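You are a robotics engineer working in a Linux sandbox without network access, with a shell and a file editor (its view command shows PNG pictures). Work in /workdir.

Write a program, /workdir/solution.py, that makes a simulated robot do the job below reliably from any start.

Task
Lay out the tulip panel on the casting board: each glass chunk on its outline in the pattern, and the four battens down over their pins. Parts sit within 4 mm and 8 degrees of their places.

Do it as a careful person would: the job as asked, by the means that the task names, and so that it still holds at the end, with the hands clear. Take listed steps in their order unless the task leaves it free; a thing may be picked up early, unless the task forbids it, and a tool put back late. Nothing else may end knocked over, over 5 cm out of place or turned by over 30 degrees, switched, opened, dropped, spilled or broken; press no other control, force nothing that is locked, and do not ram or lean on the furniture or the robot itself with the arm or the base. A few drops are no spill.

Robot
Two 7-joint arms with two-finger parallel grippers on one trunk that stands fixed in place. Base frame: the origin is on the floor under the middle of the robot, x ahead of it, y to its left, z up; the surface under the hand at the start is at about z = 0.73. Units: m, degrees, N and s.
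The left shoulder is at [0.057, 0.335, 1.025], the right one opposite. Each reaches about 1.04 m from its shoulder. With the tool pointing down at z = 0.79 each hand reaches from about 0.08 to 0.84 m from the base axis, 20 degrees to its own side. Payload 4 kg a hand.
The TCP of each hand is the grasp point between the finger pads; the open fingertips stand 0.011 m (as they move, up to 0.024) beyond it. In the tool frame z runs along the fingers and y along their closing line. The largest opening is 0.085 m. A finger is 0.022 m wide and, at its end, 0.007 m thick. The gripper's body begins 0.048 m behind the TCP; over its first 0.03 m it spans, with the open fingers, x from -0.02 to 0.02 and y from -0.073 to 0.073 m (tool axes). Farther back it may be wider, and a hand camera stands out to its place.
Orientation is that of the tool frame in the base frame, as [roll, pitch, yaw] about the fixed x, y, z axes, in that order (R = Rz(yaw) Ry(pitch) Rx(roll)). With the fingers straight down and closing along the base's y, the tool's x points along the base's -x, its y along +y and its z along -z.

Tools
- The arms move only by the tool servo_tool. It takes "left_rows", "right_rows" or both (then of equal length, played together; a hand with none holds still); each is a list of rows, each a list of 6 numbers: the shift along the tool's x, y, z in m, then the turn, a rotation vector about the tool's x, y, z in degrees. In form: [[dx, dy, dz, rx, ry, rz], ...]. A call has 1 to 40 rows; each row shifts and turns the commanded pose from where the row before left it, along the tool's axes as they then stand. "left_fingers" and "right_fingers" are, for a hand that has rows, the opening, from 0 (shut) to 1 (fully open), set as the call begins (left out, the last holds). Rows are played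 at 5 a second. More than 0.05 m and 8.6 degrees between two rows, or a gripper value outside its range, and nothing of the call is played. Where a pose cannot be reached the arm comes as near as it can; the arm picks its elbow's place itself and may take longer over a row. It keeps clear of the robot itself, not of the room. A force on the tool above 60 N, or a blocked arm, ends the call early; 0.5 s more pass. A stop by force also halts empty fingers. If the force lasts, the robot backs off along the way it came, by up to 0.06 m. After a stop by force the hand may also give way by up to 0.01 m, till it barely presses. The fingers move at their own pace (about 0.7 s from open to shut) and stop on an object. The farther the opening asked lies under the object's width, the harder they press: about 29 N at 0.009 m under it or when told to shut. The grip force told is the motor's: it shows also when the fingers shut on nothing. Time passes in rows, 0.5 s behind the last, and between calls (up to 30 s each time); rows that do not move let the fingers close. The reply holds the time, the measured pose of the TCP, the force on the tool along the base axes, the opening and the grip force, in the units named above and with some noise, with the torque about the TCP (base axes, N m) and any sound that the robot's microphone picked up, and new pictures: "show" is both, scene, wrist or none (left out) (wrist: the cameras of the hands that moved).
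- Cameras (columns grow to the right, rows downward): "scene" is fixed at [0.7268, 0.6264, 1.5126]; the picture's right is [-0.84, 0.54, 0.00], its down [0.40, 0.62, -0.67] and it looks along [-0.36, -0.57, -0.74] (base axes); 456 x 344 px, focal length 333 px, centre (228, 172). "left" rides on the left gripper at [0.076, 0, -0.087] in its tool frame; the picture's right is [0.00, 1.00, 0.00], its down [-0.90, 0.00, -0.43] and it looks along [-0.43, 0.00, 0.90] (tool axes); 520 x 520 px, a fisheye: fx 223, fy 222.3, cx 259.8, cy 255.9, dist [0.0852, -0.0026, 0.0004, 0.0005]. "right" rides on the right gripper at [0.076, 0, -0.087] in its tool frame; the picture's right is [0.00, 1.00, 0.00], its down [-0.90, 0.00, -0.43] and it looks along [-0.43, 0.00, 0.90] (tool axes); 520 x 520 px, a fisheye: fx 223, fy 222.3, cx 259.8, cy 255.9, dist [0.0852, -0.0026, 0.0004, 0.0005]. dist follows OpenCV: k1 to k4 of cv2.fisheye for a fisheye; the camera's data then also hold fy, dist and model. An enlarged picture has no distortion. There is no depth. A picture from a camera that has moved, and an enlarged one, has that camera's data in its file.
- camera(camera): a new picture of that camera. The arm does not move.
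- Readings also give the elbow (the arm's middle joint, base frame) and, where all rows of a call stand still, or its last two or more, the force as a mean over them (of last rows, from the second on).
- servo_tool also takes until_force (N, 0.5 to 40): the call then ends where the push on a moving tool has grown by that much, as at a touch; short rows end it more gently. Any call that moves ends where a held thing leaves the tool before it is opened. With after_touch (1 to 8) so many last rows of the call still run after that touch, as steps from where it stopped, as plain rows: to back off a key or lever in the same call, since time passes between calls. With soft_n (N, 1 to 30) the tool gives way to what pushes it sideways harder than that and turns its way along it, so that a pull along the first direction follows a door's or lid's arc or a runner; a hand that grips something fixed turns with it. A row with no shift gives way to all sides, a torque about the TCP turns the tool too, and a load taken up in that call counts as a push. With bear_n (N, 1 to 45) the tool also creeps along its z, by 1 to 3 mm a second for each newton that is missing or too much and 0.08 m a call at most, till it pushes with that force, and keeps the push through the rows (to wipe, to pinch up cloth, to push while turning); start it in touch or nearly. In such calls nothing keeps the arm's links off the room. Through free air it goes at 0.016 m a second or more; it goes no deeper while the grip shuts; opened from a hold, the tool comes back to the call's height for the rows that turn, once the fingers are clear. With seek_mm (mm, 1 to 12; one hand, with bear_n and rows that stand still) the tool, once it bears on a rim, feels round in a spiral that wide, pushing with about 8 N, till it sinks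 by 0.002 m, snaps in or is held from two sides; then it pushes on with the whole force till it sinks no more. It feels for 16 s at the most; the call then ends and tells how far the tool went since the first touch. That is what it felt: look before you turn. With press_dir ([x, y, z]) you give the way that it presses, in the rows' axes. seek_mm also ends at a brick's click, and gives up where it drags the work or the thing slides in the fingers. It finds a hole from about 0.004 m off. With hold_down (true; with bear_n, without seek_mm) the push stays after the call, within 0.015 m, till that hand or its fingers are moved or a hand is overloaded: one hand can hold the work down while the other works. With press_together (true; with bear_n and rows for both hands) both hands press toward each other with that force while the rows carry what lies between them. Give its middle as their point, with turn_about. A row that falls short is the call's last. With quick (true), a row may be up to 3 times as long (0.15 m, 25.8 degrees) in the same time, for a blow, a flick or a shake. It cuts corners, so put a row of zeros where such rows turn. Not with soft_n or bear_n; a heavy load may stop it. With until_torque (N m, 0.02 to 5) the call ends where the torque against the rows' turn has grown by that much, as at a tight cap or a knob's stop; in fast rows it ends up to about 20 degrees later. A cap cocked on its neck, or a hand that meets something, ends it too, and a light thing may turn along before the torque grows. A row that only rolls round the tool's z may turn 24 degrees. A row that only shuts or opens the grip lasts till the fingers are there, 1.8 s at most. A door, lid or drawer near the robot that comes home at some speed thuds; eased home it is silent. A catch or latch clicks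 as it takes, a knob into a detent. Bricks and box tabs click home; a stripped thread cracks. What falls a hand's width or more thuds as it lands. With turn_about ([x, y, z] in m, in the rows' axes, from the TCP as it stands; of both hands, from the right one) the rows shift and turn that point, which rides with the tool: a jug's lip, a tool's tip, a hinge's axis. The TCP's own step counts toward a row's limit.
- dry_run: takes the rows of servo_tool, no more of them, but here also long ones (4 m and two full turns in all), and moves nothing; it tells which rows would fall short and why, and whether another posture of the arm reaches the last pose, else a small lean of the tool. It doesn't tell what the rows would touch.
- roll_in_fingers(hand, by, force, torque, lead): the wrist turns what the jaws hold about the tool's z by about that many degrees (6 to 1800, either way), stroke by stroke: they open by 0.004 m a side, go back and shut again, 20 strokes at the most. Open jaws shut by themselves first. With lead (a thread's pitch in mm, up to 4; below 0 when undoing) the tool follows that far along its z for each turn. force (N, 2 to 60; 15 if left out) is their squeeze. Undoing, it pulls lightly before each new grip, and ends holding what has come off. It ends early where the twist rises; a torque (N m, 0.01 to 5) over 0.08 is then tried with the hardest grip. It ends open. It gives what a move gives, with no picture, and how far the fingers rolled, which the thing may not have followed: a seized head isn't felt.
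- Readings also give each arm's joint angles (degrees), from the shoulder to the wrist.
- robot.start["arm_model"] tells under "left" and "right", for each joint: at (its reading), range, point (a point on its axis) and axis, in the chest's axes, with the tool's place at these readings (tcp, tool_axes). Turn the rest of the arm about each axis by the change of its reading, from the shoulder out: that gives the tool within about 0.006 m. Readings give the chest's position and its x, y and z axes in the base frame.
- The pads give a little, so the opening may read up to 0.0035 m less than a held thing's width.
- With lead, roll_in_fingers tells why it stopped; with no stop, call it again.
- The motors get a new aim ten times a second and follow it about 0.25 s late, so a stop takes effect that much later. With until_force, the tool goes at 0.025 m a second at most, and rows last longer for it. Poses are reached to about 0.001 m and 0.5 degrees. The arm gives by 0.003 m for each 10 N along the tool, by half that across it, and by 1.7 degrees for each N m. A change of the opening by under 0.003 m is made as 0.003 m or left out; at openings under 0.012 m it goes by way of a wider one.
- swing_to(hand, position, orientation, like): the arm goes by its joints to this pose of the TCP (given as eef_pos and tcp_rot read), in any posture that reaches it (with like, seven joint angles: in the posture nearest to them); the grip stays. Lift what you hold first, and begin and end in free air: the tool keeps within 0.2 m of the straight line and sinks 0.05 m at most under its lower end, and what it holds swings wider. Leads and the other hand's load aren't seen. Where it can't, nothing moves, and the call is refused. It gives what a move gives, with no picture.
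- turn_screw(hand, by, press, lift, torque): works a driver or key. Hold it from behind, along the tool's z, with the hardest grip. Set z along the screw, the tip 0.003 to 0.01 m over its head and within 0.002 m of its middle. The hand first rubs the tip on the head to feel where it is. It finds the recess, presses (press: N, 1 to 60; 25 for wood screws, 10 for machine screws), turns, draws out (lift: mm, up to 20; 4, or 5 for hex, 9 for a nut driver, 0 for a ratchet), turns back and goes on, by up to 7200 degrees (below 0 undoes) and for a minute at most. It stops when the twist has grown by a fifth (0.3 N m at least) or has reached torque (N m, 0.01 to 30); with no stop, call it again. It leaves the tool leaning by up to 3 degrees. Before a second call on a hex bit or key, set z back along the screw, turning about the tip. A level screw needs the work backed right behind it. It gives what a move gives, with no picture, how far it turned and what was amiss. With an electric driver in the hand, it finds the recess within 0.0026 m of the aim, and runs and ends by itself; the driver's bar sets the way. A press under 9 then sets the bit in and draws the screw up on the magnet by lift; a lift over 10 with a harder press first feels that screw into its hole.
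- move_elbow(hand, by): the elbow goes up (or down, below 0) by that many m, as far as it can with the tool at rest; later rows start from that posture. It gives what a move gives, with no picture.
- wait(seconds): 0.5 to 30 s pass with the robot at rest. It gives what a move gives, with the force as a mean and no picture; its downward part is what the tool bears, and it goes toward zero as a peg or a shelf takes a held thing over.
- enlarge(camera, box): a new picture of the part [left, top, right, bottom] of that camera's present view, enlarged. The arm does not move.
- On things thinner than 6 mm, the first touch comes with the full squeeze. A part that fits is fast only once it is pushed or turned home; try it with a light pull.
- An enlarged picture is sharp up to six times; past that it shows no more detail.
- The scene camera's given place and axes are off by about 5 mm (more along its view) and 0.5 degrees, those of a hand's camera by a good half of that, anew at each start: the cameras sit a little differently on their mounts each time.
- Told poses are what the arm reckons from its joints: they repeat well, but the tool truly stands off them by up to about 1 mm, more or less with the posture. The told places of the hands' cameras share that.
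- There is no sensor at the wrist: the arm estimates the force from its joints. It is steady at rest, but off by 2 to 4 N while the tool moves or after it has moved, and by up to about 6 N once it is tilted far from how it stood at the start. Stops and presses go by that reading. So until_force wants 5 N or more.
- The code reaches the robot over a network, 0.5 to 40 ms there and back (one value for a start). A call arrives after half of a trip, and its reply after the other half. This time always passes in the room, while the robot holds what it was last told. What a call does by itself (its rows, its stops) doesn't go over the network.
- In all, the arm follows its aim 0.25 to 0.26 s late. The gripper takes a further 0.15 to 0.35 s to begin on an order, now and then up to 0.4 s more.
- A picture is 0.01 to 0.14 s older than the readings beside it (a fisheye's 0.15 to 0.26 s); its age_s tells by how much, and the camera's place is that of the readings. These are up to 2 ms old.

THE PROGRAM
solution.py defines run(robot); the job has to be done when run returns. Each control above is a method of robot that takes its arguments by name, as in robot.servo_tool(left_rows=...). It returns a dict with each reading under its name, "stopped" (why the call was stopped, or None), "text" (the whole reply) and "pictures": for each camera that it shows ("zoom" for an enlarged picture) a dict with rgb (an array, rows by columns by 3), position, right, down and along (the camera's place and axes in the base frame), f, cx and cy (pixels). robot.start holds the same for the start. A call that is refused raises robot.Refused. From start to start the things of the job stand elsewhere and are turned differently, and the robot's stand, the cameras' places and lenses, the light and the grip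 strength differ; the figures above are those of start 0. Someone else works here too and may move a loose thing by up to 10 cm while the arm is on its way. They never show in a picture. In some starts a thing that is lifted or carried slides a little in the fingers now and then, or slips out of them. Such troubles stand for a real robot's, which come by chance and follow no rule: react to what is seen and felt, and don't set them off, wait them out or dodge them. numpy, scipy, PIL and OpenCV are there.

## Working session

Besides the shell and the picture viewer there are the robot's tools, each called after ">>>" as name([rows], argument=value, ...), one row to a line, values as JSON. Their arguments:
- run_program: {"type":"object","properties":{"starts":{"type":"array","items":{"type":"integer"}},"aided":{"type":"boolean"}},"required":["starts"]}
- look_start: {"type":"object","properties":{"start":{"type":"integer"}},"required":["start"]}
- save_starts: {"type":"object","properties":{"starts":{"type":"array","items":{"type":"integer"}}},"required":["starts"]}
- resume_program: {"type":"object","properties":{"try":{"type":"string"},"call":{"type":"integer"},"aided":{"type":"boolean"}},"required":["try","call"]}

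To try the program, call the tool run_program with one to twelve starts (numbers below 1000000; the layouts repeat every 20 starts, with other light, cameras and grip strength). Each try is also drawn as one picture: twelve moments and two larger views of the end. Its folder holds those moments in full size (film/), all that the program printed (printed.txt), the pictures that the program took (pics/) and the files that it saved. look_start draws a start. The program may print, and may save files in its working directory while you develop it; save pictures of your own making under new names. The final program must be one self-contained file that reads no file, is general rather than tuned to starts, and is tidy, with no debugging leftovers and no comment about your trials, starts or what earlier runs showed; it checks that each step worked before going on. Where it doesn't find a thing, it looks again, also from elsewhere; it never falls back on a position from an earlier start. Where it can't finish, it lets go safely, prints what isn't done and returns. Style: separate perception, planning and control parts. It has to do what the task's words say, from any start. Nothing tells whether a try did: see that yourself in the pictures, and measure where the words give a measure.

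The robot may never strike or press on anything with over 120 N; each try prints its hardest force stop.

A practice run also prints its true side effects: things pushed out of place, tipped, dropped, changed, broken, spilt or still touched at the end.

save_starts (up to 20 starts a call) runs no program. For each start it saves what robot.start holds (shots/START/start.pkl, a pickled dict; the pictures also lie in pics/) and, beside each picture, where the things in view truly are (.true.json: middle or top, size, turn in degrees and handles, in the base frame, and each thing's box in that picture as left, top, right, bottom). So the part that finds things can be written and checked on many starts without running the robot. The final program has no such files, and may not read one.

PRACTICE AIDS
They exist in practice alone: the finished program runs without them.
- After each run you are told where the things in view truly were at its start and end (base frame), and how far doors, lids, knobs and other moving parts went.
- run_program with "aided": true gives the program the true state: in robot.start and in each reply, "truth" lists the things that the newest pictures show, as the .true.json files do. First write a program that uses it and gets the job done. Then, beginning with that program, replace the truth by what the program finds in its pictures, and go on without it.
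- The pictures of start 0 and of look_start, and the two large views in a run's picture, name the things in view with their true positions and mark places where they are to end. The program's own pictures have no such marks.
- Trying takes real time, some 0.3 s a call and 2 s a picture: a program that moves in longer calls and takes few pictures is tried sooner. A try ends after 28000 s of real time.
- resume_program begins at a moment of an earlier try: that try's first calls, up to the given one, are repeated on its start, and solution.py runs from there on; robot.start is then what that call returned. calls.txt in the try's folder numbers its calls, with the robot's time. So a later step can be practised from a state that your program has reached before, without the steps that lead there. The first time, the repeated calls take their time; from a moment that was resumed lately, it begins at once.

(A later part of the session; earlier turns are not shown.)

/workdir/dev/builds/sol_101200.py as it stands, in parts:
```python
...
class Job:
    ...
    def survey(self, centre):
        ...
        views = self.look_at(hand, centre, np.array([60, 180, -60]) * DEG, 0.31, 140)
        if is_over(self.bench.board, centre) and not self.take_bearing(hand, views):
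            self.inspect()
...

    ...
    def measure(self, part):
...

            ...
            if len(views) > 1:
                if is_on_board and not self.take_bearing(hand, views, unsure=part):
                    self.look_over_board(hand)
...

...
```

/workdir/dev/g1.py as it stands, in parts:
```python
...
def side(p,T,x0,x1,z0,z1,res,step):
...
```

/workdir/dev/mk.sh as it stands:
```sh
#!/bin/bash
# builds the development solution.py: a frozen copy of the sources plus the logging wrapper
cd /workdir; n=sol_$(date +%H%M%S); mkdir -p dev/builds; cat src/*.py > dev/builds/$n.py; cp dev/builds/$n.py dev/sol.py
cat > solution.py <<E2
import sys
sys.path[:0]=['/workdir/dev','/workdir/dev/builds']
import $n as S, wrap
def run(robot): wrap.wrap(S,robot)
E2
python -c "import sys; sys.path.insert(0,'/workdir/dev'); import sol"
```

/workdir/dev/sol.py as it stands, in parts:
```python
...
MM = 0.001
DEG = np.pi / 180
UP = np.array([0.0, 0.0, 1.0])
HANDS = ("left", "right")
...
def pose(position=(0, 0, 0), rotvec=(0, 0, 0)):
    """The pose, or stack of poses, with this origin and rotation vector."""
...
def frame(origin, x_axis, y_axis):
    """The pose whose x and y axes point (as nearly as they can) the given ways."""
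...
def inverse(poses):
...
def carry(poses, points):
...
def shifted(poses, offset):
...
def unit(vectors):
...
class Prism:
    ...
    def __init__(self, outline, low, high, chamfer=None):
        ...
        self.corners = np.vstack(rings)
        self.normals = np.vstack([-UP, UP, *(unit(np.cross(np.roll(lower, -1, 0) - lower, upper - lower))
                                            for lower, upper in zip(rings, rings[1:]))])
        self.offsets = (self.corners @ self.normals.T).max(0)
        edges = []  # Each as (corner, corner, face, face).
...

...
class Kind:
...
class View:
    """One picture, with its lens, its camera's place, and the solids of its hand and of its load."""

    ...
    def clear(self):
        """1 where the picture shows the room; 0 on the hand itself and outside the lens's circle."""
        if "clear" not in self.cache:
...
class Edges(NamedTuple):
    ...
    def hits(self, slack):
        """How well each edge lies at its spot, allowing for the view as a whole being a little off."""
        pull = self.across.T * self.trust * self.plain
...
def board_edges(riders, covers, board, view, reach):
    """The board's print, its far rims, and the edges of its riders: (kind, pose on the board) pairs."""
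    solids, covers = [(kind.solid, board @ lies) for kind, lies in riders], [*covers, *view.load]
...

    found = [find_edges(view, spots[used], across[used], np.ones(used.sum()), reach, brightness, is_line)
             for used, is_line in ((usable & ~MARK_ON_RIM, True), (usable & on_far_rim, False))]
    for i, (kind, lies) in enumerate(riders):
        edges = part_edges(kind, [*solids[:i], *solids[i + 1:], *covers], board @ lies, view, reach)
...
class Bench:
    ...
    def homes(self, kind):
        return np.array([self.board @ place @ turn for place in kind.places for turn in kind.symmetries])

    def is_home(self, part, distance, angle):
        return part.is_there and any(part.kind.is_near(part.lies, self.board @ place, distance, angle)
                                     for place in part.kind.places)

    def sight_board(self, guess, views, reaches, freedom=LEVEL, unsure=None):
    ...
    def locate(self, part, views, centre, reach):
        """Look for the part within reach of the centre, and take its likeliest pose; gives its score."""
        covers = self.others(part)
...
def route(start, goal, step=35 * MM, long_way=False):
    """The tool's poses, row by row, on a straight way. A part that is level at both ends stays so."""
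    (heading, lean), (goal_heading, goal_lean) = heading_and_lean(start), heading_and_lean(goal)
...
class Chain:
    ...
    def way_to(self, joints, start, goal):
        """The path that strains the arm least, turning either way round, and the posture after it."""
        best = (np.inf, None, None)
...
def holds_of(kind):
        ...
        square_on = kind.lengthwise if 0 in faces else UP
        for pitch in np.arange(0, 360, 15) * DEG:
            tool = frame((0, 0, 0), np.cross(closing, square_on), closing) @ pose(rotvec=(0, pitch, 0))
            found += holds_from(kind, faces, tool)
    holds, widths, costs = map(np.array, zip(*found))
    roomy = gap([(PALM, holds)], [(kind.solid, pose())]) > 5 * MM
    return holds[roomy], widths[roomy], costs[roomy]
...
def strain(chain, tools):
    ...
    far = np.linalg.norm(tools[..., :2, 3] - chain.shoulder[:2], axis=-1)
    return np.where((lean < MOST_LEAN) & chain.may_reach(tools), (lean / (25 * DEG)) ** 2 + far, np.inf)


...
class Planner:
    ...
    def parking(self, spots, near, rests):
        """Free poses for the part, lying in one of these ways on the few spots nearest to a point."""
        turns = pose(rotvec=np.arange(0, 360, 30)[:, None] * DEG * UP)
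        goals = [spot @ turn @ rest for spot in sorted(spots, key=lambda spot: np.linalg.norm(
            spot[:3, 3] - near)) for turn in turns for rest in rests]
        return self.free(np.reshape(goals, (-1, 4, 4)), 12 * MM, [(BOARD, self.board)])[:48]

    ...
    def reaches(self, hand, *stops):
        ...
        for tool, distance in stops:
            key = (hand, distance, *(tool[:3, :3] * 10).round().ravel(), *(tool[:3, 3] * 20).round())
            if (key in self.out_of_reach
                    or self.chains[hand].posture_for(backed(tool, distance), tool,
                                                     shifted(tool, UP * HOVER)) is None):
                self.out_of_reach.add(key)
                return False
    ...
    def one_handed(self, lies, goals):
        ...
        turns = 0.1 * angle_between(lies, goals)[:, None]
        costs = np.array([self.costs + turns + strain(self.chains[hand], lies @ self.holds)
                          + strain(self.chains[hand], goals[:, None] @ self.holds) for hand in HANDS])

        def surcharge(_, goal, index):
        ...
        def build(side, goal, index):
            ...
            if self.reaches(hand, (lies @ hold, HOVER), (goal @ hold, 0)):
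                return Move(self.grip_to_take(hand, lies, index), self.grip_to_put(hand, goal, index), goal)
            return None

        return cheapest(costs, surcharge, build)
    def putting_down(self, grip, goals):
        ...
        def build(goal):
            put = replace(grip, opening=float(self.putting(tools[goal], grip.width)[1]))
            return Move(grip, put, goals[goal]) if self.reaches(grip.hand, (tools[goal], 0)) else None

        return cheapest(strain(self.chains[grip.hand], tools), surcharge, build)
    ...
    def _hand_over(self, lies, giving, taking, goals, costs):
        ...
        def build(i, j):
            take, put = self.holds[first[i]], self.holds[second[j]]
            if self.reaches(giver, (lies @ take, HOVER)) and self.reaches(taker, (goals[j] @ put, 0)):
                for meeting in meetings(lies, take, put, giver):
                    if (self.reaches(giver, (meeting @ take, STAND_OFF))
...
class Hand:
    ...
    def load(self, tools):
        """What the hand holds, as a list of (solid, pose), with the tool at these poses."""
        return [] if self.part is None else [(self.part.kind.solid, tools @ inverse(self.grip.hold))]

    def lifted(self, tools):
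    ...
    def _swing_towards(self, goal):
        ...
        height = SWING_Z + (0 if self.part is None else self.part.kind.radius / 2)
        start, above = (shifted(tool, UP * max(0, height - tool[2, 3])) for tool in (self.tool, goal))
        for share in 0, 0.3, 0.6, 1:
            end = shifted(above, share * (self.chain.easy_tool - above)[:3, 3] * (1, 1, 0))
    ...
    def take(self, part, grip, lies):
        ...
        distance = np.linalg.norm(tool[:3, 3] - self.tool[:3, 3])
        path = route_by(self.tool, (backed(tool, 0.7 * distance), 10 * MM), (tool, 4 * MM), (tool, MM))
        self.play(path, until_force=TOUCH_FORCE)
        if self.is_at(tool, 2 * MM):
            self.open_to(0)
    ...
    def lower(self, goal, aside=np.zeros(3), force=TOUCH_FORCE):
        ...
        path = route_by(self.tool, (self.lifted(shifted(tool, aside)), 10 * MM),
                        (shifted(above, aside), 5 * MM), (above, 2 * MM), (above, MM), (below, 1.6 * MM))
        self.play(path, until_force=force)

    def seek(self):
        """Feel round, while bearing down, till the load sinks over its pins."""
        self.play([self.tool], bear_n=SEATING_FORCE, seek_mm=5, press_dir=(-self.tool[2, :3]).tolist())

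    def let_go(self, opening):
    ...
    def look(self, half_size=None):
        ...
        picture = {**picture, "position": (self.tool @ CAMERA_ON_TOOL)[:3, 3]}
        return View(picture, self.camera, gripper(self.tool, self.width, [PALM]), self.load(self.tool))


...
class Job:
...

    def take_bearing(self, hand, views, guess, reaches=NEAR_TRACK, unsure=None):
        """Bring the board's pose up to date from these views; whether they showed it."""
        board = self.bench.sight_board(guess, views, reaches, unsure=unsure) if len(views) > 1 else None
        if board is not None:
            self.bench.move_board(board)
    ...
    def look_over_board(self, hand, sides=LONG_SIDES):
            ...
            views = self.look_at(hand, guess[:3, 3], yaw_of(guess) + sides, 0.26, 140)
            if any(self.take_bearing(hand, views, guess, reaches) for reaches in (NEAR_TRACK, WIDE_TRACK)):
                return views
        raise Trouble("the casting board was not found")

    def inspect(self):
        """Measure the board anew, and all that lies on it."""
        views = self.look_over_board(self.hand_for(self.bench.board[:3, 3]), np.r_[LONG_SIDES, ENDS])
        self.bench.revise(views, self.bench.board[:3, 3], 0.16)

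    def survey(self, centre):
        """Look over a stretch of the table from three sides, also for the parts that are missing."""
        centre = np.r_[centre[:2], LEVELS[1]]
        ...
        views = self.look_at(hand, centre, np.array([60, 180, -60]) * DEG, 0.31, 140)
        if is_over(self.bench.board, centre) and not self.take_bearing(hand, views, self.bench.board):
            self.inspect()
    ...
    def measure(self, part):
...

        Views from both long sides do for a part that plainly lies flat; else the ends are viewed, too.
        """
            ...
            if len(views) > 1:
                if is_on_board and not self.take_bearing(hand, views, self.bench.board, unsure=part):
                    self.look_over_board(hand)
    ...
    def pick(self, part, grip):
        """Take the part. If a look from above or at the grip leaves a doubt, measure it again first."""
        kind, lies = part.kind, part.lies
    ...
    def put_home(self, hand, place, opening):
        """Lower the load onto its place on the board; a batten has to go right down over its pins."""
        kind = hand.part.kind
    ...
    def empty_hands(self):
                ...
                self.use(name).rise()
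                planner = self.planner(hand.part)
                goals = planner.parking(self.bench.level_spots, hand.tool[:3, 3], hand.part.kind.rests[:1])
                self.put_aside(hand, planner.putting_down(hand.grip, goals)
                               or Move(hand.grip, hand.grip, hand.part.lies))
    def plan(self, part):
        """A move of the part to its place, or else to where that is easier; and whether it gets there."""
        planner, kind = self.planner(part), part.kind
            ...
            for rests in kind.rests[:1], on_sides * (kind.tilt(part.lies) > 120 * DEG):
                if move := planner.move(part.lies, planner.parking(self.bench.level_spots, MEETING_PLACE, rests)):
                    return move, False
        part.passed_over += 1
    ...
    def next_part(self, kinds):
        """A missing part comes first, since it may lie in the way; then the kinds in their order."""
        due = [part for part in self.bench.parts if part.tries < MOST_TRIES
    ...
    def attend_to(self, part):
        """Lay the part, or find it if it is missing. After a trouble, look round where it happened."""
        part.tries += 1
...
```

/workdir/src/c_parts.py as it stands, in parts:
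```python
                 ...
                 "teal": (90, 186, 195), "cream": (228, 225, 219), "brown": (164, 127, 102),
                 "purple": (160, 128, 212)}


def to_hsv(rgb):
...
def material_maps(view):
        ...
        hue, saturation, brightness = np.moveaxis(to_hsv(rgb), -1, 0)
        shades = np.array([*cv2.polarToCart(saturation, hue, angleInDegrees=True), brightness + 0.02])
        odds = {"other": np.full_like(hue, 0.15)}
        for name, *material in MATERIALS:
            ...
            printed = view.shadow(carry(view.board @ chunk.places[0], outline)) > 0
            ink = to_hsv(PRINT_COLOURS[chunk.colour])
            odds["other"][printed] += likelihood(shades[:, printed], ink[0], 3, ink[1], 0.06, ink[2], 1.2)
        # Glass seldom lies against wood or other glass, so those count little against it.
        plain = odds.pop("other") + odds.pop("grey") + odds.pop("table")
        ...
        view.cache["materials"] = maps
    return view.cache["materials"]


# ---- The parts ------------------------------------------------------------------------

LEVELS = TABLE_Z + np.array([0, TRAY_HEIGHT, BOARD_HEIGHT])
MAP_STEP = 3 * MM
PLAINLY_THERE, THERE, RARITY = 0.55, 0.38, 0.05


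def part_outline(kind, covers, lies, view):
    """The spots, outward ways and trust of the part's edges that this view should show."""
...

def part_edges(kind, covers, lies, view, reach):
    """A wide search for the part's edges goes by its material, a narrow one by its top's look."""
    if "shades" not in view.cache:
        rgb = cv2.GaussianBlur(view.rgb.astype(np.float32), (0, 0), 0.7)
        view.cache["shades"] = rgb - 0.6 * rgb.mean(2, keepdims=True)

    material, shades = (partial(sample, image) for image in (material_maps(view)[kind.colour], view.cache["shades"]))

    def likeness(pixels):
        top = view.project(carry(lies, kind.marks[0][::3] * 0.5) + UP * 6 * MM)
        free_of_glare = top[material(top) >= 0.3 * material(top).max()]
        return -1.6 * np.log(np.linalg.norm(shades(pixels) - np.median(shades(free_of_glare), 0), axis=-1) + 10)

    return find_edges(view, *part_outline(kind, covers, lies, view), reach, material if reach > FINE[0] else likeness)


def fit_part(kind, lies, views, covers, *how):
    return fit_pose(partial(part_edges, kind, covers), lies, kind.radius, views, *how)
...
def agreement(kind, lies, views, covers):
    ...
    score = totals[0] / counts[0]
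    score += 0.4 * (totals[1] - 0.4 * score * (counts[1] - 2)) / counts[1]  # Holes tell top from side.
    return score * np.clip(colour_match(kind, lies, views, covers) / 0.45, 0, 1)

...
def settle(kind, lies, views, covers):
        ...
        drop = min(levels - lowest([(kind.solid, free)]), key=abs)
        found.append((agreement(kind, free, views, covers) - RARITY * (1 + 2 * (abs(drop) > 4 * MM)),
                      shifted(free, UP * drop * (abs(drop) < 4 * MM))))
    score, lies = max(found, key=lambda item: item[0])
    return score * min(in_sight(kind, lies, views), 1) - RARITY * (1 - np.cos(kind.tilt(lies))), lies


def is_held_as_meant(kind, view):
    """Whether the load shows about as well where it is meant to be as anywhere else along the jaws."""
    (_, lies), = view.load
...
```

```bash
cd /workdir; python - <<'E'
def sub(f,a,b):
    f='src/'+f+'.py'; s=open(f).read(); assert s.count(a)==1,(f,a,s.count(a)); open(f,'w').write(s.replace(a,b))
sub('a_model','''        self.normals = np.vstack([-UP, UP, *(unit(np.cross(np.roll(lower, -1, 0) - lower, upper - lower))
                                            for lower, upper in zip(rings, rings[1:]))])
''','''        walls = [unit(np.cross(np.roll(lower, -1, 0) - lower, upper - lower))
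                 for lower, upper in zip(rings, rings[1:])]
        self.normals = np.vstack([-UP, UP, *walls])
''')
sub('b_view',"One picture, with its lens, its camera's place, and the solids of its hand and of its load.","One picture, with its lens, its camera's place, and the solids of its hand and load.")
sub('b_view',"1 where the picture shows the room; 0 on the hand itself and outside the lens's circle.","1 where the picture shows the room; 0 on the hand and outside the lens's circle.")
sub('b_view',"How well each edge lies at its spot, allowing for the view as a whole being a little off.","How well each edge lies at its spot, given that the whole view may be a little off.")
sub('c_parts','''        shades = np.array([*cv2.polarToCart(saturation, hue, angleInDegrees=True), brightness + 0.02])
''','''        chroma = cv2.polarToCart(saturation, hue, angleInDegrees=True)
        shades = np.array([*chroma, brightness + 0.02])
''')
sub('c_parts','''            ink = to_hsv(PRINT_COLOURS[chunk.colour])
            odds["other"][printed] += likelihood(shades[:, printed], ink[0], 3, ink[1], 0.06, ink[2], 1.2)
''','''            ink = np.column_stack([to_hsv(PRINT_COLOURS[chunk.colour]), INK_SPREADS]).ravel()
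            odds["other"][printed] += likelihood(shades[:, printed], *ink)
''')
sub('c_parts','''                 "purple": (160, 128, 212)}
''','''                 "purple": (160, 128, 212)}
INK_SPREADS = (3, 0.06, 1.2)
''')
s=open('src/c_parts.py').read()
i=s.index('def part_edges('); j=s.index('def fit_part(')
s=s[:i]+'''def part_edges(kind, covers, lies, view, reach):
    """A wide search for the part's edges goes by its material, a narrow one by its top's look."""
    material = partial(sample, material_maps(view)[kind.colour])
    tint = partial(sample, tint_map(view))

    def likeness(pixels):
        top = view.project(carry(lies, kind.marks[0][::3] * 0.5) + UP * 6 * MM)
        free_of_glare = top[material(top) >= 0.3 * material(top).max()]
        unlike = tint(pixels) - np.median(tint(free_of_glare), 0)
        return -1.6 * np.log(np.linalg.norm(unlike, axis=-1) + 10)

    shade = material if reach > FINE[0] else likeness
    return find_edges(view, *part_outline(kind, covers, lies, view), reach, shade)


'''+s[j:]
open('src/c_parts.py','w').write(s)
sub('c_parts','''    return view.cache["materials"]

''','''    return view.cache["materials"]


def tint_map(view):
    """The picture with its brightness played down, so that shadows count less than colours."""
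    if "tints" not in view.cache:
        rgb = cv2.GaussianBlur(view.rgb.astype(np.float32), (0, 0), 0.7)
        view.cache["tints"] = rgb - 0.6 * rgb.mean(2, keepdims=True)
    return view.cache["tints"]

''')
sub('c_parts','''    score += 0.4 * (totals[1] - 0.4 * score * (counts[1] - 2)) / counts[1]  # Holes tell top from side.
''','''    # The holes tell a batten's top from its side.
    score += 0.4 * (totals[1] - 0.4 * score * (counts[1] - 2)) / counts[1]
''')
sub('c_parts','''        found.append((agreement(kind, free, views, covers) - RARITY * (1 + 2 * (abs(drop) > 4 * MM)),
                      shifted(free, UP * drop * (abs(drop) < 4 * MM))))
    score, lies = max(found, key=lambda item: item[0])
    return score * min(in_sight(kind, lies, views), 1) - RARITY * (1 - np.cos(kind.tilt(lies))), lies
''','''        is_on_floor = abs(drop) < 4 * MM
        found.append((agreement(kind, free, views, covers) - RARITY * (1 if is_on_floor else 3),
                      shifted(free, UP * drop * is_on_floor)))
    score, lies = max(found, key=lambda item: item[0])
    score *= min(in_sight(kind, lies, views), 1)
    return score - RARITY * (1 - np.cos(kind.tilt(lies))), lies
''')
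sub('c_parts',"Whether the load shows about as well where it is meant to be as anywhere else along the jaws.","Whether the load shows about as well where it should be as anywhere else along the jaws.")
sub('c_plate',"The board's print, its far rims, and the edges of its riders: (kind, pose on the board) pairs.","The board's print and far rims, and the edges of its riders: (kind, pose on it) pairs.")
sub('c_plate','''    found = [find_edges(view, spots[used], across[used], np.ones(used.sum()), reach, brightness, is_line)
             for used, is_line in ((usable & ~MARK_ON_RIM, True), (usable & on_far_rim, False))]
''','''    trust = np.ones(len(spots))
    found = [find_edges(view, spots[used], across[used], trust[used], reach, brightness, is_line)
             for used, is_line in ((usable & ~MARK_ON_RIM, True), (usable & on_far_rim, False))]
''')
sub('c_track','''        return np.array([self.board @ place @ turn for place in kind.places for turn in kind.symmetries])
''','''        return np.concatenate([self.board @ place @ kind.symmetries for place in kind.places])
''')
sub('c_track','''        return part.is_there and any(part.kind.is_near(part.lies, self.board @ place, distance, angle)
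                                     for place in part.kind.places)
''','''        return part.is_there and any(part.kind.is_near(part.lies, home, distance, angle)
                                     for home in self.board @ part.kind.places)
''')
sub('c_track',"Look for the part within reach of the centre, and take its likeliest pose; gives its score.","Take the part's likeliest pose within reach of the centre; gives its score.")
sub('d_motion',"The tool's poses, row by row, on a straight way. A part that is level at both ends stays so.","The tool's poses, row by row, on a straight way. A load level at both ends stays so.")
sub('d_motion',"The path that strains the arm least, turning either way round, and the posture after it.","The path of least strain, turning either way round, and the posture after it.")
sub('e_plan','''        for pitch in np.arange(0, 360, 15) * DEG:
            tool = frame((0, 0, 0), np.cross(closing, square_on), closing) @ pose(rotvec=(0, pitch, 0))
            found += holds_from(kind, faces, tool)
''','''        tool = frame((0, 0, 0), np.cross(closing, square_on), closing)
        for pitch in np.arange(0, 360, 15) * DEG:
            found += holds_from(kind, faces, tool @ pose(rotvec=(0, pitch, 0)))
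''')
sub('e_plan','''    return np.where((lean < MOST_LEAN) & chain.may_reach(tools), (lean / (25 * DEG)) ** 2 + far, np.inf)
''','''    is_possible = (lean < MOST_LEAN) & chain.may_reach(tools)
    return np.where(is_possible, (lean / (25 * DEG)) ** 2 + far, np.inf)
''')
sub('e_plan','''        """Free poses for the part, lying in one of these ways on the few spots nearest to a point."""
        turns = pose(rotvec=np.arange(0, 360, 30)[:, None] * DEG * UP)
        goals = [spot @ turn @ rest for spot in sorted(spots, key=lambda spot: np.linalg.norm(
            spot[:3, 3] - near)) for turn in turns for rest in rests]
''','''        """Free poses for the part, lying in one of these ways on the spots nearest to a point."""
        spots = sorted(spots, key=lambda spot: np.linalg.norm(spot[:3, 3] - near))
        turns = pose(rotvec=np.arange(0, 360, 30)[:, None] * DEG * UP)
        goals = [spot @ turn @ rest for spot, turn, rest in product(spots, turns, rests)]
''')
sub('e_plan','''            key = (hand, distance, *(tool[:3, :3] * 10).round().ravel(), *(tool[:3, 3] * 20).round())
            if (key in self.out_of_reach
                    or self.chains[hand].posture_for(backed(tool, distance), tool,
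                                                     shifted(tool, UP * HOVER)) is None):
''','''            key = (hand, distance, *(tool[:3] * (10, 10, 10, 20)).round().ravel())
            way = backed(tool, distance), tool, shifted(tool, UP * HOVER)
            if key in self.out_of_reach or self.chains[hand].posture_for(*way) is None:
''')
sub('e_plan','''        costs = np.array([self.costs + turns + strain(self.chains[hand], lies @ self.holds)
                          + strain(self.chains[hand], goals[:, None] @ self.holds) for hand in HANDS])
''','''        costs = self.costs + turns + [strain(self.chains[hand], lies @ self.holds)
                                      + strain(self.chains[hand], goals[:, None] @ self.holds)
                                      for hand in HANDS]
''')
sub('e_plan','''                return Move(self.grip_to_take(hand, lies, index), self.grip_to_put(hand, goal, index), goal)
''','''                return Move(self.grip_to_take(hand, lies, index),
                            self.grip_to_put(hand, goal, index), goal)
''')
sub('e_plan','''            put = replace(grip, opening=float(self.putting(tools[goal], grip.width)[1]))
            return Move(grip, put, goals[goal]) if self.reaches(grip.hand, (tools[goal], 0)) else None
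''','''            if self.reaches(grip.hand, (tools[goal], 0)):
                opening = float(self.putting(tools[goal], grip.width)[1])
                return Move(grip, replace(grip, opening=opening), goals[goal])
            return None
''')
sub('e_plan','''            if self.reaches(giver, (lies @ take, HOVER)) and self.reaches(taker, (goals[j] @ put, 0)):
''','''            if (self.reaches(giver, (lies @ take, HOVER))
                    and self.reaches(taker, (goals[j] @ put, 0))):
''')
sub('f_control','''        return [] if self.part is None else [(self.part.kind.solid, tools @ inverse(self.grip.hold))]
''','''        return [(self.part.kind.solid, tools @ inverse(self.grip.hold))] if self.part else []
''')
sub('f_control','''        start, above = (shifted(tool, UP * max(0, height - tool[2, 3])) for tool in (self.tool, goal))
''','''        start = shifted(self.tool, UP * max(0, height - self.tool[2, 3]))
        above = shifted(goal, UP * max(0, height - goal[2, 3]))
''')
sub('f_control','''        path = route_by(self.tool, (backed(tool, 0.7 * distance), 10 * MM), (tool, 4 * MM), (tool, MM))
''','''        path = route_by(self.tool, (backed(tool, 0.7 * distance), 10 * MM),
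                        (tool, 4 * MM), (tool, MM))
''')
sub('f_control','''                        (shifted(above, aside), 5 * MM), (above, 2 * MM), (above, MM), (below, 1.6 * MM))
''','''                        (shifted(above, aside), 5 * MM), (above, 2 * MM), (above, MM),
                        (below, 1.6 * MM))
''')
sub('f_control','''        self.play([self.tool], bear_n=SEATING_FORCE, seek_mm=5, press_dir=(-self.tool[2, :3]).tolist())
''','''        down = (-self.tool[2, :3]).tolist()
        self.play([self.tool], bear_n=SEATING_FORCE, seek_mm=5, press_dir=down)
''')
sub('f_control','''        return View(picture, self.camera, gripper(self.tool, self.width, [PALM]), self.load(self.tool))
''','''        hand = gripper(self.tool, self.width, [PALM])
        return View(picture, self.camera, hand, self.load(self.tool))
''')
sub('g_job','''    def take_bearing(self, hand, views, guess, reaches=NEAR_TRACK, unsure=None):
        """Bring the board's pose up to date from these views; whether they showed it."""
        board = self.bench.sight_board(guess, views, reaches, unsure=unsure) if len(views) > 1 else None
''','''    def take_bearing(self, hand, views, guess=None, reaches=NEAR_TRACK, unsure=None):
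        """Bring the board's pose up to date from these views; whether they showed it."""
        if len(views) < 2:
            return False
        guess = self.bench.board if guess is None else guess
        board = self.bench.sight_board(guess, views, reaches, unsure=unsure)
''')
sub('g_job','''            if any(self.take_bearing(hand, views, guess, reaches) for reaches in (NEAR_TRACK, WIDE_TRACK)):
                return views
''','''            for reaches in NEAR_TRACK, WIDE_TRACK:
                if self.take_bearing(hand, views, guess, reaches):
                    return views
''')
sub('g_job','''        views = self.look_over_board(self.hand_for(self.bench.board[:3, 3]), np.r_[LONG_SIDES, ENDS])
''','''        hand = self.hand_for(self.bench.board[:3, 3])
        views = self.look_over_board(hand, np.r_[LONG_SIDES, ENDS])
''')
sub('g_job',"Look over a stretch of the table from three sides, also for the parts that are missing.","Look over a stretch of the table from three sides, also for the missing parts.")
sub('g_job',"not self.take_bearing(hand, views, self.bench.board):","not self.take_bearing(hand, views):")
sub('g_job',"not self.take_bearing(hand, views, self.bench.board, unsure=part):","not self.take_bearing(hand, views, unsure=part):")
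sub('g_job',"Views from both long sides do for a part that plainly lies flat; else the ends are viewed, too.","Views from both long sides do if it plainly lies flat; else its ends are viewed, too.")
sub('g_job',"Take the part. If a look from above or at the grip leaves a doubt, measure it again first.","Take the part. If a look from above or at the grip leaves a doubt, measure it again.")
sub('g_job',"Lower the load onto its place on the board; a batten has to go right down over its pins.","Lower the load onto its place on the board; a batten has to go down over its pins.")
sub('g_job','''                planner = self.planner(hand.part)
                goals = planner.parking(self.bench.level_spots, hand.tool[:3, 3], hand.part.kind.rests[:1])
''','''                planner, upright = self.planner(hand.part), hand.part.kind.rests[:1]
                goals = planner.parking(self.bench.level_spots, hand.tool[:3, 3], upright)
''')
sub('g_job',"A move of the part to its place, or else to where that is easier; and whether it gets there.","A move of the part home, or else to where that is easier; and whether it gets home.")
sub('g_job','''                if move := planner.move(part.lies, planner.parking(self.bench.level_spots, MEETING_PLACE, rests)):
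''','''                goals = planner.parking(self.bench.level_spots, MEETING_PLACE, rests)
                if move := planner.move(part.lies, goals):
''')
sub('g_job',"A missing part comes first, since it may lie in the way; then the kinds in their order.","A missing part comes first, since it may lie in the way; then the kinds in order.")
sub('g_job',"Lay the part, or find it if it is missing. After a trouble, look round where it happened.","Lay the part, or find it if it is missing. After a trouble, look round that spot.")
E
awk 'length>100{print FILENAME":"FNR": "$0}' src/*.py; dev/mk.sh; cd dev; cat t_plan.py | head -40; python t_settle.py new2
```

```text
from lib import *
import pickle
FOUND={}
def parts_of(s):
    T=truth(s); B=true_board(T); out=[]
    for t in T:
        if t['name'] not in KIND: continue
        k=KIND[t['name']]; P=true_pose(t); o=k.solid.outline; mid=(o.min(0)+o.max(0))/2
        if t['tilt']>80:
            best=None
            for r in k.rests[1:]:
                if abs(r[2,2])>0.1: continue
                z=S.carry(r,np.array([[*mid,0]]))[0]
                e=min(abs(t['centre'][2]-z[2]-l) for l in (0.73,0.74))
                if best is None or e<best[0]: best=(e,r,z)
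            _,r,z=best; R=S.pose(rotvec=S.UP*(np.radians(t['yaw'])-S.yaw_of(r)))@r; R[:3,3]=0
            P=S.shifted(R,np.array(t['centre'])-S.carry(R,np.array([[*mid,0]]))[0])
        elif t['tilt']>2:
            f=[q for q in T if q['name']==('batten board' if k.is_batten else 'felt board')]
            f=np.array(f[0]['centre']) if f else B[:3,3]+[0,-0.29 if k.is_batten else 0.31,0]
            d=(np.array(t['centre'])-f)[:2]/[0.131,0.157]; a=np.argmax(abs(d)); u=np.zeros(3); u[a]=np.sign(d[a])
            if k.is_batten: u=P[:3,1]*np.sign(P[1,1])*-1
            P=S.turned(P,np.cross(S.UP,u)*np.radians(t['tilt'])); P=S.shifted(P,S.UP*(0.73-S.lowest([(k.solid,P)])))
        out.append([k,P,t['tilt']])
    order=S.CHUNKS+S.BATTENS[::-1]
    return sorted(out,key=lambda p:order.index(p[0])),B
def lean(T): return round(np.degrees(np.arccos(-T[2,2].clip(-1,1))))
def chains_of(s):
    r=pickle.load(open(f'/workdir/shots/{s}/start.pkl','rb')); chest=S.frame(r['chest position'],*r['chest axes'][:2])
    return {h:S.Chain(r['arm_model'][h],chest) for h in S.HANDS}
if __name__=='__main__':
  for s in map(int,sys.argv[1:]):
    P,B=parts_of(s); C=chains_of(s); line=[]; t0=time.time()
    for p in P:
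        k,lies,tl=p; t1=time.time()
        pl=S.Planner(k,[(q[0].solid,q[1]) for q in P if q is not p],B,C)
        goals=pl.free(np.array([B@pc@sy for pc in k.places for sy in k.symmetries]),-0.002)
        m=pl.move(lies,goals)
        if m is None: line.append(f'{k.name[:4]}(t{tl}):NONE'); p[1]=goals[0]; continue
        def d(g,at):
glass off 104 score [0.47 0.49 0.55 0.64 0.7 ] err [0.68 1.3  1.84 3.87] tilted 1
glass on 354 score [-0.    0.34  0.5   0.67  0.74] err [0.81 1.43 3.49 9.48] tilted 2
wood 79 score [0.92 0.92 0.95 1.   1.03] err [0.63 1.03 1.35 1.43] tilted 0
```

>>> run_program(starts=[74,76,77,78,79,80,81,90], aided=true)

```text
start 74: the program ran to its end; ended at 920 s after 354 calls; force stops 0; side effects: none; picture: runs/019_start74/film.png
truly, at the start (base frame, m): casting board middle [0.438, -0.11, 0.747], turned -90.0 degrees; long batten middle [0.53, -0.32, 0.752], turned -179.0 degrees; long batten middle [0.437, -0.424, 0.752], turned 172.0 degrees; short batten middle [0.444, -0.374, 0.752], turned 172.0 degrees; short batten middle [0.43, -0.473, 0.752], turned 172.0 degrees; red glass chunk middle [0.331, 0.228, 0.751], turned 80.0 degrees; pink glass chunk middle [0.527, 0.328, 0.749], turned -27.0 degrees; orange glass chunk middle [0.326, 0.099, 0.751], turned -82.0 degrees; cream glass chunk middle [0.328, 0.163, 0.751], turned -99.0 degrees; green glass chunk middle [0.439, 0.288, 0.751], turned -160.0 degrees; teal glass chunk middle [0.525, 0.173, 0.751], turned -88.0 degrees; yellow glass chunk middle [0.449, 0.144, 0.751], turned -111.0 degrees; blue glass chunk middle [0.517, 0.089, 0.751], turned 151.0 degrees; brown glass chunk middle [0.43, 0.094, 0.751], turned -176.0 degrees; purple glass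 chunk middle [0.334, 0.292, 0.751], turned 3.0 degrees; batten board middle [0.441, -0.399, 0.735], turned -98.0 degrees
truly, at the end (base frame, m): casting board middle [0.438, -0.11, 0.747], turned -90.0 degrees; long batten middle [0.342, -0.109, 0.76], turned -90.0 degrees; long batten middle [0.535, -0.11, 0.76], turned 90.0 degrees; short batten middle [0.438, -0.232, 0.76], turned 180.0 degrees; short batten middle [0.438, 0.011, 0.76], turned -180.0 degrees; red glass chunk middle [0.484, -0.11, 0.759], turned -89.0 degrees; pink glass chunk middle [0.483, -0.066, 0.759], turned -91.0 degrees; orange glass chunk middle [0.482, -0.152, 0.759], turned -90.0 degrees; cream glass chunk middle [0.398, -0.11, 0.759], turned -90.0 degrees; green glass chunk middle [0.414, -0.049, 0.759], turned -90.0 degrees; teal glass chunk middle [0.419, -0.169, 0.759], turned -90.0 degrees; yellow glass chunk middle [0.497, -0.198, 0.759], turned -135.0 degrees; blue glass chunk middle [0.486, -0.023, 0.759], turned -90.0 degrees; brown glass chunk middle [0.372, -0.045, 0.759], turned -90.0 degrees; purple glass chunk middle [0.375, -0.175, 0.759], turned -90.0 degrees; batten board middle [0.441, -0.399, 0.735], turned -98.0 degrees
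The panel is laid out.

start 76: the program crashed; ended at 1148 s after 429 calls; force stops 0; side effects: none; picture: runs/019_start76/film.png
truly, at the start (base frame, m): casting board middle [0.474, -0.055, 0.747], turned -86.0 degrees; long batten middle [0.455, -0.266, 0.752], turned -179.0 degrees; long batten middle [0.456, -0.366, 0.752], turned -179.0 degrees; short batten middle [0.456, -0.316, 0.752], turned -179.0 degrees; short batten middle [0.447, -0.439, 0.752], turned -17.0 degrees; red glass chunk middle [0.371, 0.283, 0.751], turned 82.0 degrees; pink glass chunk middle [0.634, 0.318, 0.751], turned -91.0 degrees; orange glass chunk middle [0.371, 0.154, 0.751], turned -80.0 degrees; cream glass chunk middle [0.371, 0.219, 0.751], turned -97.0 degrees; green glass chunk middle [0.489, 0.341, 0.751], turned 71.0 degrees; teal glass chunk middle [0.572, 0.227, 0.751], turned -162.0 degrees; yellow glass chunk middle [0.454, 0.203, 0.751], turned 7.0 degrees; blue glass chunk middle [0.581, 0.154, 0.751], turned -99.0 degrees; brown glass chunk middle [0.5, 0.167, 0.751], turned 93.0 degrees; purple glass chunk middle [0.392, 0.355, 0.751], turned -144.0 degrees; felt board middle [0.476, 0.251, 0.735], turned -90.0 degrees
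truly, at the end (base frame, m): casting board middle [0.478, -0.041, 0.747], turned -84.0 degrees; long batten middle [0.381, -0.051, 0.76], turned -85.0 degrees; long batten middle [0.575, -0.032, 0.76], turned -84.0 degrees; short batten middle [0.466, 0.08, 0.76], turned -174.0 degrees; short batten middle [0.489, -0.163, 0.76], turned 5.0 degrees; red glass chunk middle [0.522, -0.038, 0.759], turned -86.0 degrees; pink glass chunk middle [0.519, 0.006, 0.759], turned -86.0 degrees; orange glass chunk middle [0.521, -0.087, 0.759], turned -85.0 degrees; cream glass chunk middle [0.438, -0.045, 0.759], turned -85.0 degrees; green glass chunk middle [0.443, 0.019, 0.759], turned -77.0 degrees; teal glass chunk middle [0.465, -0.103, 0.759], turned -85.0 degrees; yellow glass chunk middle [0.544, -0.124, 0.759], turned 5.0 degrees; blue glass chunk middle [0.491, 0.043, 0.759], turned -82.0 degrees; brown glass chunk middle [0.405, 0.016, 0.759], turned -84.0 degrees; purple glass chunk middle [0.42, -0.113, 0.759], turned -85.0 degrees; felt board middle [0.476, 0.251, 0.735], turned -90.0 degrees
Trouble: the left hand did not get hold of the red chunk.
Trouble: the red chunk slipped out of the fingers.
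Trouble: the red chunk slipped out of the fingers.
Trouble: the orange chunk slipped out of the fingers.
Traceback (most recent call last):
  File "solution.py", line 4, in run
    def run(robot): wrap.wrap(S,robot)
                    ~~~~~~~~~^^^^^^^^^
  File "/workdir/dev/wrap.py", line 101, in wrap
    try: (entry or S.run)(R())
         ~~~~~~~~~~~~~~~~^^^^^
  File "/workdir/dev/builds/sol_111907.py", line 1920, in run
    job.lay_all(CHUNKS + BATTENS)
    ~~~~~~~~~~~^^^^^^^^^^^^^^^^^^
  File "/workdir/dev/builds/sol_111907.py", line 1902, in lay_all
    self.attend_to(part)
    ~~~~~~~~~~~~~~^^^^^^
  File "/workdir/dev/wrap.py", line 46, in g
    try: r=f(*a,**k)
           ~^^^^^^^^
  File "/workdir/dev/builds/sol_111907.py", line 1890, in attend_to
    (self.lay if part.is_there else self.study)(part)
    ~~~~~~~~~~~~~~~~~~~~~~~~~~~~~~~~~~~~~~~~~~~^^^^^^
  File "/workdir/dev/builds/sol_111907.py", line 1853, in lay
    move, goes_home = self.plan(part)
                      ~~~~~~~~~^^^^^^
  File "/workdir/dev/wrap.py", line 46, in g
    try: r=f(*a,**k)
           ~^^^^^^^^
  File "/workdir/dev/builds/sol_111907.py", line 1841, in plan
    for rests in kind.rests[:1], on_sides * (kind.tilt(part.lies) > 120 * DEG):
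                                 ~~~~~~~~~^~~~~~~~~~~~~~~~~~~~~~~~~~~~~~~~~~~~
TypeError: can't multiply sequence by non-int of type 'numpy.bool'

start 77: the program ran to its end; ended at 957 s after 359 calls; force stops 0; side effects: none; picture: runs/019_start77/film.png
truly, at the start (base frame, m): casting board middle [0.426, -0.169, 0.747], turned -91.0 degrees; long batten middle [0.482, -0.371, 0.752], turned -180.0 degrees; long batten middle [0.482, -0.471, 0.752], turned -180.0 degrees; short batten middle [0.395, -0.411, 0.752], turned 0.0 degrees; short batten middle [0.483, -0.561, 0.75], turned 31.0 degrees; red glass chunk middle [0.328, 0.178, 0.751], turned 82.0 degrees; pink glass chunk middle [0.552, 0.259, 0.751], turned 133.0 degrees; orange glass chunk middle [0.316, 0.035, 0.751], turned -23.0 degrees; cream glass chunk middle [0.338, 0.108, 0.751], turned -96.0 degrees; green glass chunk middle [0.433, 0.242, 0.751], turned -158.0 degrees; teal glass chunk middle [0.538, 0.145, 0.751], turned -35.0 degrees; yellow glass chunk middle [0.424, 0.163, 0.751], turned 21.0 degrees; blue glass chunk middle [0.538, 0.049, 0.751], turned -99.0 degrees; brown glass chunk middle [0.433, 0.049, 0.751], turned -174.0 degrees; purple glass chunk middle [0.312, 0.281, 0.75], turned 44.0 degrees; felt board middle [0.433, 0.145, 0.735], turned -90.0 degrees
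truly, at the end (base frame, m): casting board middle [0.426, -0.169, 0.747], turned -91.0 degrees; long batten middle [0.523, -0.171, 0.76], turned -91.0 degrees; long batten middle [0.329, -0.168, 0.76], turned -91.0 degrees; short batten middle [0.424, -0.292, 0.76], turned -1.0 degrees; short batten middle [0.428, -0.048, 0.76], turned 0.0 degrees; red glass chunk middle [0.472, -0.17, 0.759], turned -91.0 degrees; pink glass chunk middle [0.472, -0.127, 0.759], turned -91.0 degrees; orange glass chunk middle [0.471, -0.214, 0.759], turned -90.0 degrees; cream glass chunk middle [0.387, -0.168, 0.759], turned -90.0 degrees; green glass chunk middle [0.404, -0.107, 0.759], turned -90.0 degrees; teal glass chunk middle [0.407, -0.227, 0.759], turned -90.0 degrees; yellow glass chunk middle [0.485, -0.258, 0.759], turned -1.0 degrees; blue glass chunk middle [0.474, -0.083, 0.759], turned -90.0 degrees; brown glass chunk middle [0.361, -0.104, 0.759], turned -91.0 degrees; purple glass chunk middle [0.361, -0.234, 0.759], turned -90.0 degrees; batten board middle [0.482, -0.446, 0.735], turned -90.0 degrees
Trouble: the right hand did not get hold of the short batten.
The panel is laid out.

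start 78: the program ran to its end; ended at 963 s after 349 calls; force stops 0; side effects: none; picture: runs/019_start78/film.png
truly, at the start (base frame, m): casting board middle [0.456, -0.06, 0.747], turned -163.0 degrees; long batten middle [0.482, -0.257, 0.752], turned 179.0 degrees; long batten middle [0.481, -0.357, 0.752], turned 179.0 degrees; short batten middle [0.481, -0.307, 0.752], turned 179.0 degrees; short batten middle [0.437, -0.425, 0.752], turned 23.0 degrees; red glass chunk middle [0.369, 0.278, 0.751], turned 83.0 degrees; pink glass chunk middle [0.622, 0.345, 0.751], turned 21.0 degrees; orange glass chunk middle [0.372, 0.149, 0.751], turned -79.0 degrees; cream glass chunk middle [0.371, 0.214, 0.751], turned -96.0 degrees; green glass chunk middle [0.469, 0.37, 0.751], turned 89.0 degrees; teal glass chunk middle [0.58, 0.249, 0.751], turned -34.0 degrees; yellow glass chunk middle [0.467, 0.218, 0.751], turned 27.0 degrees; blue glass chunk middle [0.582, 0.153, 0.751], turned -98.0 degrees; brown glass chunk middle [0.477, 0.151, 0.751], turned -173.0 degrees; purple glass chunk middle [0.316, 0.394, 0.746], turned -135.0 degrees; felt board middle [0.475, 0.247, 0.735], turned -89.0 degrees
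truly, at the end (base frame, m): casting board middle [0.456, -0.06, 0.747], turned -163.0 degrees; long batten middle [0.484, -0.153, 0.76], turned -163.0 degrees; long batten middle [0.429, 0.033, 0.76], turned -164.0 degrees; short batten middle [0.339, -0.095, 0.76], turned 107.0 degrees; short batten middle [0.573, -0.026, 0.76], turned -74.0 degrees; red glass chunk middle [0.469, -0.104, 0.759], turned -163.0 degrees; pink glass chunk middle [0.511, -0.091, 0.759], turned -164.0 degrees; orange glass chunk middle [0.427, -0.117, 0.759], turned -163.0 degrees; cream glass chunk middle [0.444, -0.021, 0.759], turned -163.0 degrees; green glass chunk middle [0.508, -0.019, 0.759], turned -163.0 degrees; teal glass chunk middle [0.395, -0.06, 0.759], turned -163.0 degrees; yellow glass chunk middle [0.388, -0.143, 0.759], turned 16.0 degrees; blue glass chunk middle [0.553, -0.079, 0.759], turned -163.0 degrees; brown glass chunk middle [0.5, 0.023, 0.759], turned -163.0 degrees; purple glass chunk middle [0.377, -0.017, 0.759], turned -163.0 degrees; batten board middle [0.481, -0.332, 0.735], turned -91.0 degrees
The panel is laid out.

start 79: the program ran to its end; ended at 1051 s after 387 calls; force stops 0; side effects: none; picture: runs/019_start79/film.png
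truly, at the start (base frame, m): casting board middle [0.494, -0.054, 0.747], turned 4.0 degrees; long batten middle [0.408, -0.222, 0.742], turned 176.0 degrees; long batten middle [0.468, -0.372, 0.752], turned -177.0 degrees; short batten middle [0.445, -0.321, 0.752], turned 6.0 degrees; short batten middle [0.536, -0.409, 0.752], turned 1.0 degrees; red glass chunk middle [0.362, 0.276, 0.751], turned 83.0 degrees; pink glass chunk middle [0.615, 0.353, 0.751], turned -165.0 degrees; orange glass chunk middle [0.365, 0.147, 0.751], turned -79.0 degrees; cream glass chunk middle [0.364, 0.211, 0.751], turned -96.0 degrees; green glass chunk middle [0.473, 0.365, 0.751], turned -59.0 degrees; teal glass chunk middle [0.556, 0.23, 0.751], turned 3.0 degrees; yellow glass chunk middle [0.486, 0.252, 0.751], turned 135.0 degrees; blue glass chunk middle [0.575, 0.151, 0.751], turned -98.0 degrees; brown glass chunk middle [0.434, 0.141, 0.751], turned -107.0 degrees; purple glass chunk middle [0.343, 0.363, 0.751], turned 178.0 degrees; felt board middle [0.468, 0.245, 0.735], turned -89.0 degrees
truly, at the end (base frame, m): casting board middle [0.494, -0.054, 0.747], turned 4.0 degrees; long batten middle [0.488, 0.042, 0.76], turned -176.0 degrees; long batten middle [0.501, -0.151, 0.76], turned -176.0 degrees; short batten middle [0.617, -0.046, 0.76], turned 94.0 degrees; short batten middle [0.372, -0.062, 0.76], turned -86.0 degrees; red glass chunk middle [0.49, -0.008, 0.759], turned 4.0 degrees; pink glass chunk middle [0.446, -0.012, 0.759], turned 5.0 degrees; orange glass chunk middle [0.535, -0.005, 0.759], turned 4.0 degrees; cream glass chunk middle [0.498, -0.094, 0.759], turned 4.0 degrees; green glass chunk middle [0.434, -0.082, 0.759], turned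 4.0 degrees; teal glass chunk middle [0.553, -0.068, 0.759], turned 4.0 degrees; yellow glass chunk middle [0.578, 0.012, 0.759], turned 140.0 degrees; blue glass chunk middle [0.405, -0.014, 0.759], turned 4.0 degrees; brown glass chunk middle [0.433, -0.125, 0.759], turned 3.0 degrees; purple glass chunk middle [0.563, -0.113, 0.759], turned 4.0 degrees; batten board middle [0.467, -0.347, 0.735], turned -87.0 degrees
Trouble: the pink chunk slipped out of the fingers.
Trouble: the cream chunk slipped out of the fingers.
Trouble: the short batten slipped out of the fingers.
The panel is laid out.

start 80: the program ran to its end; ended at 1131 s after 416 calls; force stops 0; side effects: none; picture: runs/019_start80/film.png
truly, at the start (base frame, m): casting board middle [0.429, -0.07, 0.747], turned -94.0 degrees; long batten middle [0.426, -0.271, 0.752], turned 178.0 degrees; long batten middle [0.423, -0.371, 0.752], turned 178.0 degrees; short batten middle [0.425, -0.321, 0.752], turned 178.0 degrees; short batten middle [0.436, -0.441, 0.752], turned -3.0 degrees; red glass chunk middle [0.317, 0.274, 0.751], turned 83.0 degrees; pink glass chunk middle [0.587, 0.384, 0.746], turned -127.0 degrees; orange glass chunk middle [0.318, 0.145, 0.751], turned -79.0 degrees; cream glass chunk middle [0.318, 0.209, 0.751], turned -96.0 degrees; green glass chunk middle [0.417, 0.28, 0.751], turned 37.0 degrees; teal glass chunk middle [0.527, 0.245, 0.751], turned -34.0 degrees; yellow glass chunk middle [0.446, 0.195, 0.751], turned -83.0 degrees; blue glass chunk middle [0.528, 0.148, 0.751], turned -98.0 degrees; brown glass chunk middle [0.389, 0.173, 0.751], turned 90.0 degrees; purple glass chunk middle [0.321, 0.39, 0.748], turned -116.0 degrees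; felt board middle [0.422, 0.243, 0.735], turned -89.0 degrees
truly, at the end (base frame, m): casting board middle [0.429, -0.07, 0.747], turned -94.0 degrees; long batten middle [0.525, -0.077, 0.76], turned -94.0 degrees; long batten middle [0.332, -0.063, 0.76], turned -94.0 degrees; short batten middle [0.42, -0.193, 0.76], turned 176.0 degrees; short batten middle [0.438, 0.051, 0.76], turned -4.0 degrees; red glass chunk middle [0.474, -0.073, 0.759], turned -94.0 degrees; pink glass chunk middle [0.478, -0.029, 0.759], turned -94.0 degrees; orange glass chunk middle [0.471, -0.117, 0.759], turned -94.0 degrees; cream glass chunk middle [0.389, -0.067, 0.759], turned -94.0 degrees; green glass chunk middle [0.409, -0.007, 0.759], turned -94.0 degrees; teal glass chunk middle [0.407, -0.126, 0.759], turned -94.0 degrees; yellow glass chunk middle [0.483, -0.163, 0.759], turned -94.0 degrees; blue glass chunk middle [0.482, 0.014, 0.759], turned -94.0 degrees; brown glass chunk middle [0.368, -0.001, 0.759], turned -94.0 degrees; purple glass chunk middle [0.361, -0.131, 0.759], turned -94.0 degrees; batten board middle [0.424, -0.346, 0.735], turned -92.0 degrees
Trouble: the pink chunk is no longer where it was.
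The panel is laid out.

start 81: the program ran to its end; ended at 901 s after 337 calls; force stops 0; side effects: none; picture: runs/019_start81/film.png
truly, at the start (base frame, m): casting board middle [0.491, -0.004, 0.747], turned -89.0 degrees; long batten middle [0.488, -0.212, 0.752], turned -178.0 degrees; long batten middle [0.492, -0.312, 0.752], turned -178.0 degrees; short batten middle [0.397, -0.266, 0.752], turned 11.0 degrees; short batten middle [0.487, -0.38, 0.752], turned -164.0 degrees; red glass chunk middle [0.378, 0.328, 0.751], turned 82.0 degrees; pink glass chunk middle [0.579, 0.382, 0.751], turned 120.0 degrees; orange glass chunk middle [0.378, 0.198, 0.751], turned -80.0 degrees; cream glass chunk middle [0.439, 0.25, 0.751], turned 91.0 degrees; green glass chunk middle [0.468, 0.393, 0.751], turned 71.0 degrees; teal glass chunk middle [0.569, 0.273, 0.751], turned -165.0 degrees; yellow glass chunk middle [0.483, 0.295, 0.751], turned -78.0 degrees; blue glass chunk middle [0.588, 0.199, 0.751], turned -99.0 degrees; brown glass chunk middle [0.483, 0.199, 0.751], turned -174.0 degrees; purple glass chunk middle [0.378, 0.392, 0.751], turned 5.0 degrees; felt board middle [0.483, 0.295, 0.735], turned -90.0 degrees
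truly, at the end (base frame, m): casting board middle [0.491, -0.004, 0.747], turned -89.0 degrees; long batten middle [0.588, -0.001, 0.76], turned -89.0 degrees; long batten middle [0.395, -0.005, 0.76], turned -89.0 degrees; short batten middle [0.489, 0.118, 0.76], turned 1.0 degrees; short batten middle [0.494, -0.126, 0.76], turned -179.0 degrees; red glass chunk middle [0.537, -0.002, 0.759], turned -89.0 degrees; pink glass chunk middle [0.536, 0.041, 0.759], turned -89.0 degrees; orange glass chunk middle [0.537, -0.047, 0.759], turned -89.0 degrees; cream glass chunk middle [0.451, -0.004, 0.759], turned -89.0 degrees; green glass chunk middle [0.467, 0.057, 0.759], turned -89.0 degrees; teal glass chunk middle [0.475, -0.063, 0.759], turned -89.0 degrees; yellow glass chunk middle [0.553, -0.091, 0.759], turned -88.0 degrees; blue glass chunk middle [0.536, 0.084, 0.759], turned -89.0 degrees; brown glass chunk middle [0.422, 0.06, 0.759], turned -89.0 degrees; purple glass chunk middle [0.428, -0.07, 0.759], turned -89.0 degrees; felt board middle [0.483, 0.295, 0.735], turned -90.0 degrees
The panel is laid out.

start 90: the program ran to its end; ended at 1088 s after 404 calls; force stops 0; side effects: none; picture: runs/019_start90/film.png
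truly, at the start (base frame, m): casting board middle [0.447, -0.169, 0.747], turned 12.0 degrees; long batten middle [0.447, -0.374, 0.752], turned 177.0 degrees; long batten middle [0.471, -0.483, 0.752], turned -179.0 degrees; short batten middle [0.444, -0.424, 0.752], turned 177.0 degrees; short batten middle [0.501, -0.567, 0.749], turned -166.0 degrees; red glass chunk middle [0.315, 0.175, 0.751], turned 83.0 degrees; pink glass chunk middle [0.587, 0.279, 0.746], turned -34.0 degrees; orange glass chunk middle [0.317, 0.046, 0.751], turned -79.0 degrees; cream glass chunk middle [0.316, 0.11, 0.751], turned -96.0 degrees; green glass chunk middle [0.483, 0.288, 0.749], turned 156.0 degrees; teal glass chunk middle [0.525, 0.146, 0.751], turned -34.0 degrees; yellow glass chunk middle [0.439, 0.145, 0.751], turned -146.0 degrees; blue glass chunk middle [0.527, 0.049, 0.751], turned -98.0 degrees; brown glass chunk middle [0.422, 0.047, 0.751], turned -173.0 degrees; purple glass chunk middle [0.287, 0.291, 0.747], turned -69.0 degrees; felt board middle [0.42, 0.144, 0.735], turned -89.0 degrees
truly, at the end (base frame, m): casting board middle [0.447, -0.169, 0.747], turned 12.0 degrees; long batten middle [0.469, -0.264, 0.76], turned -167.0 degrees; long batten middle [0.427, -0.074, 0.76], turned -168.0 degrees; short batten middle [0.567, -0.142, 0.76], turned 102.0 degrees; short batten middle [0.329, -0.195, 0.76], turned -78.0 degrees; red glass chunk middle [0.439, -0.124, 0.759], turned 13.0 degrees; pink glass chunk middle [0.394, -0.132, 0.759], turned 11.0 degrees; orange glass chunk middle [0.481, -0.115, 0.759], turned 13.0 degrees; cream glass chunk middle [0.457, -0.208, 0.759], turned 12.0 degrees; green glass chunk middle [0.392, -0.206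, 0.759], turned 12.0 degrees; teal glass chunk middle [0.51, -0.174, 0.759], turned 12.0 degrees; yellow glass chunk middle [0.521, -0.091, 0.759], turned -168.0 degrees; blue glass chunk middle [0.353, -0.144, 0.759], turned 12.0 degrees; brown glass chunk middle [0.399, -0.247, 0.759], turned 12.0 degrees; purple glass chunk middle [0.525, -0.216, 0.759], turned 13.0 degrees; batten board middle [0.443, -0.449, 0.735], turned -93.0 degrees
Trouble: the short batten slipped out of the fingers.
The panel is laid out.
```

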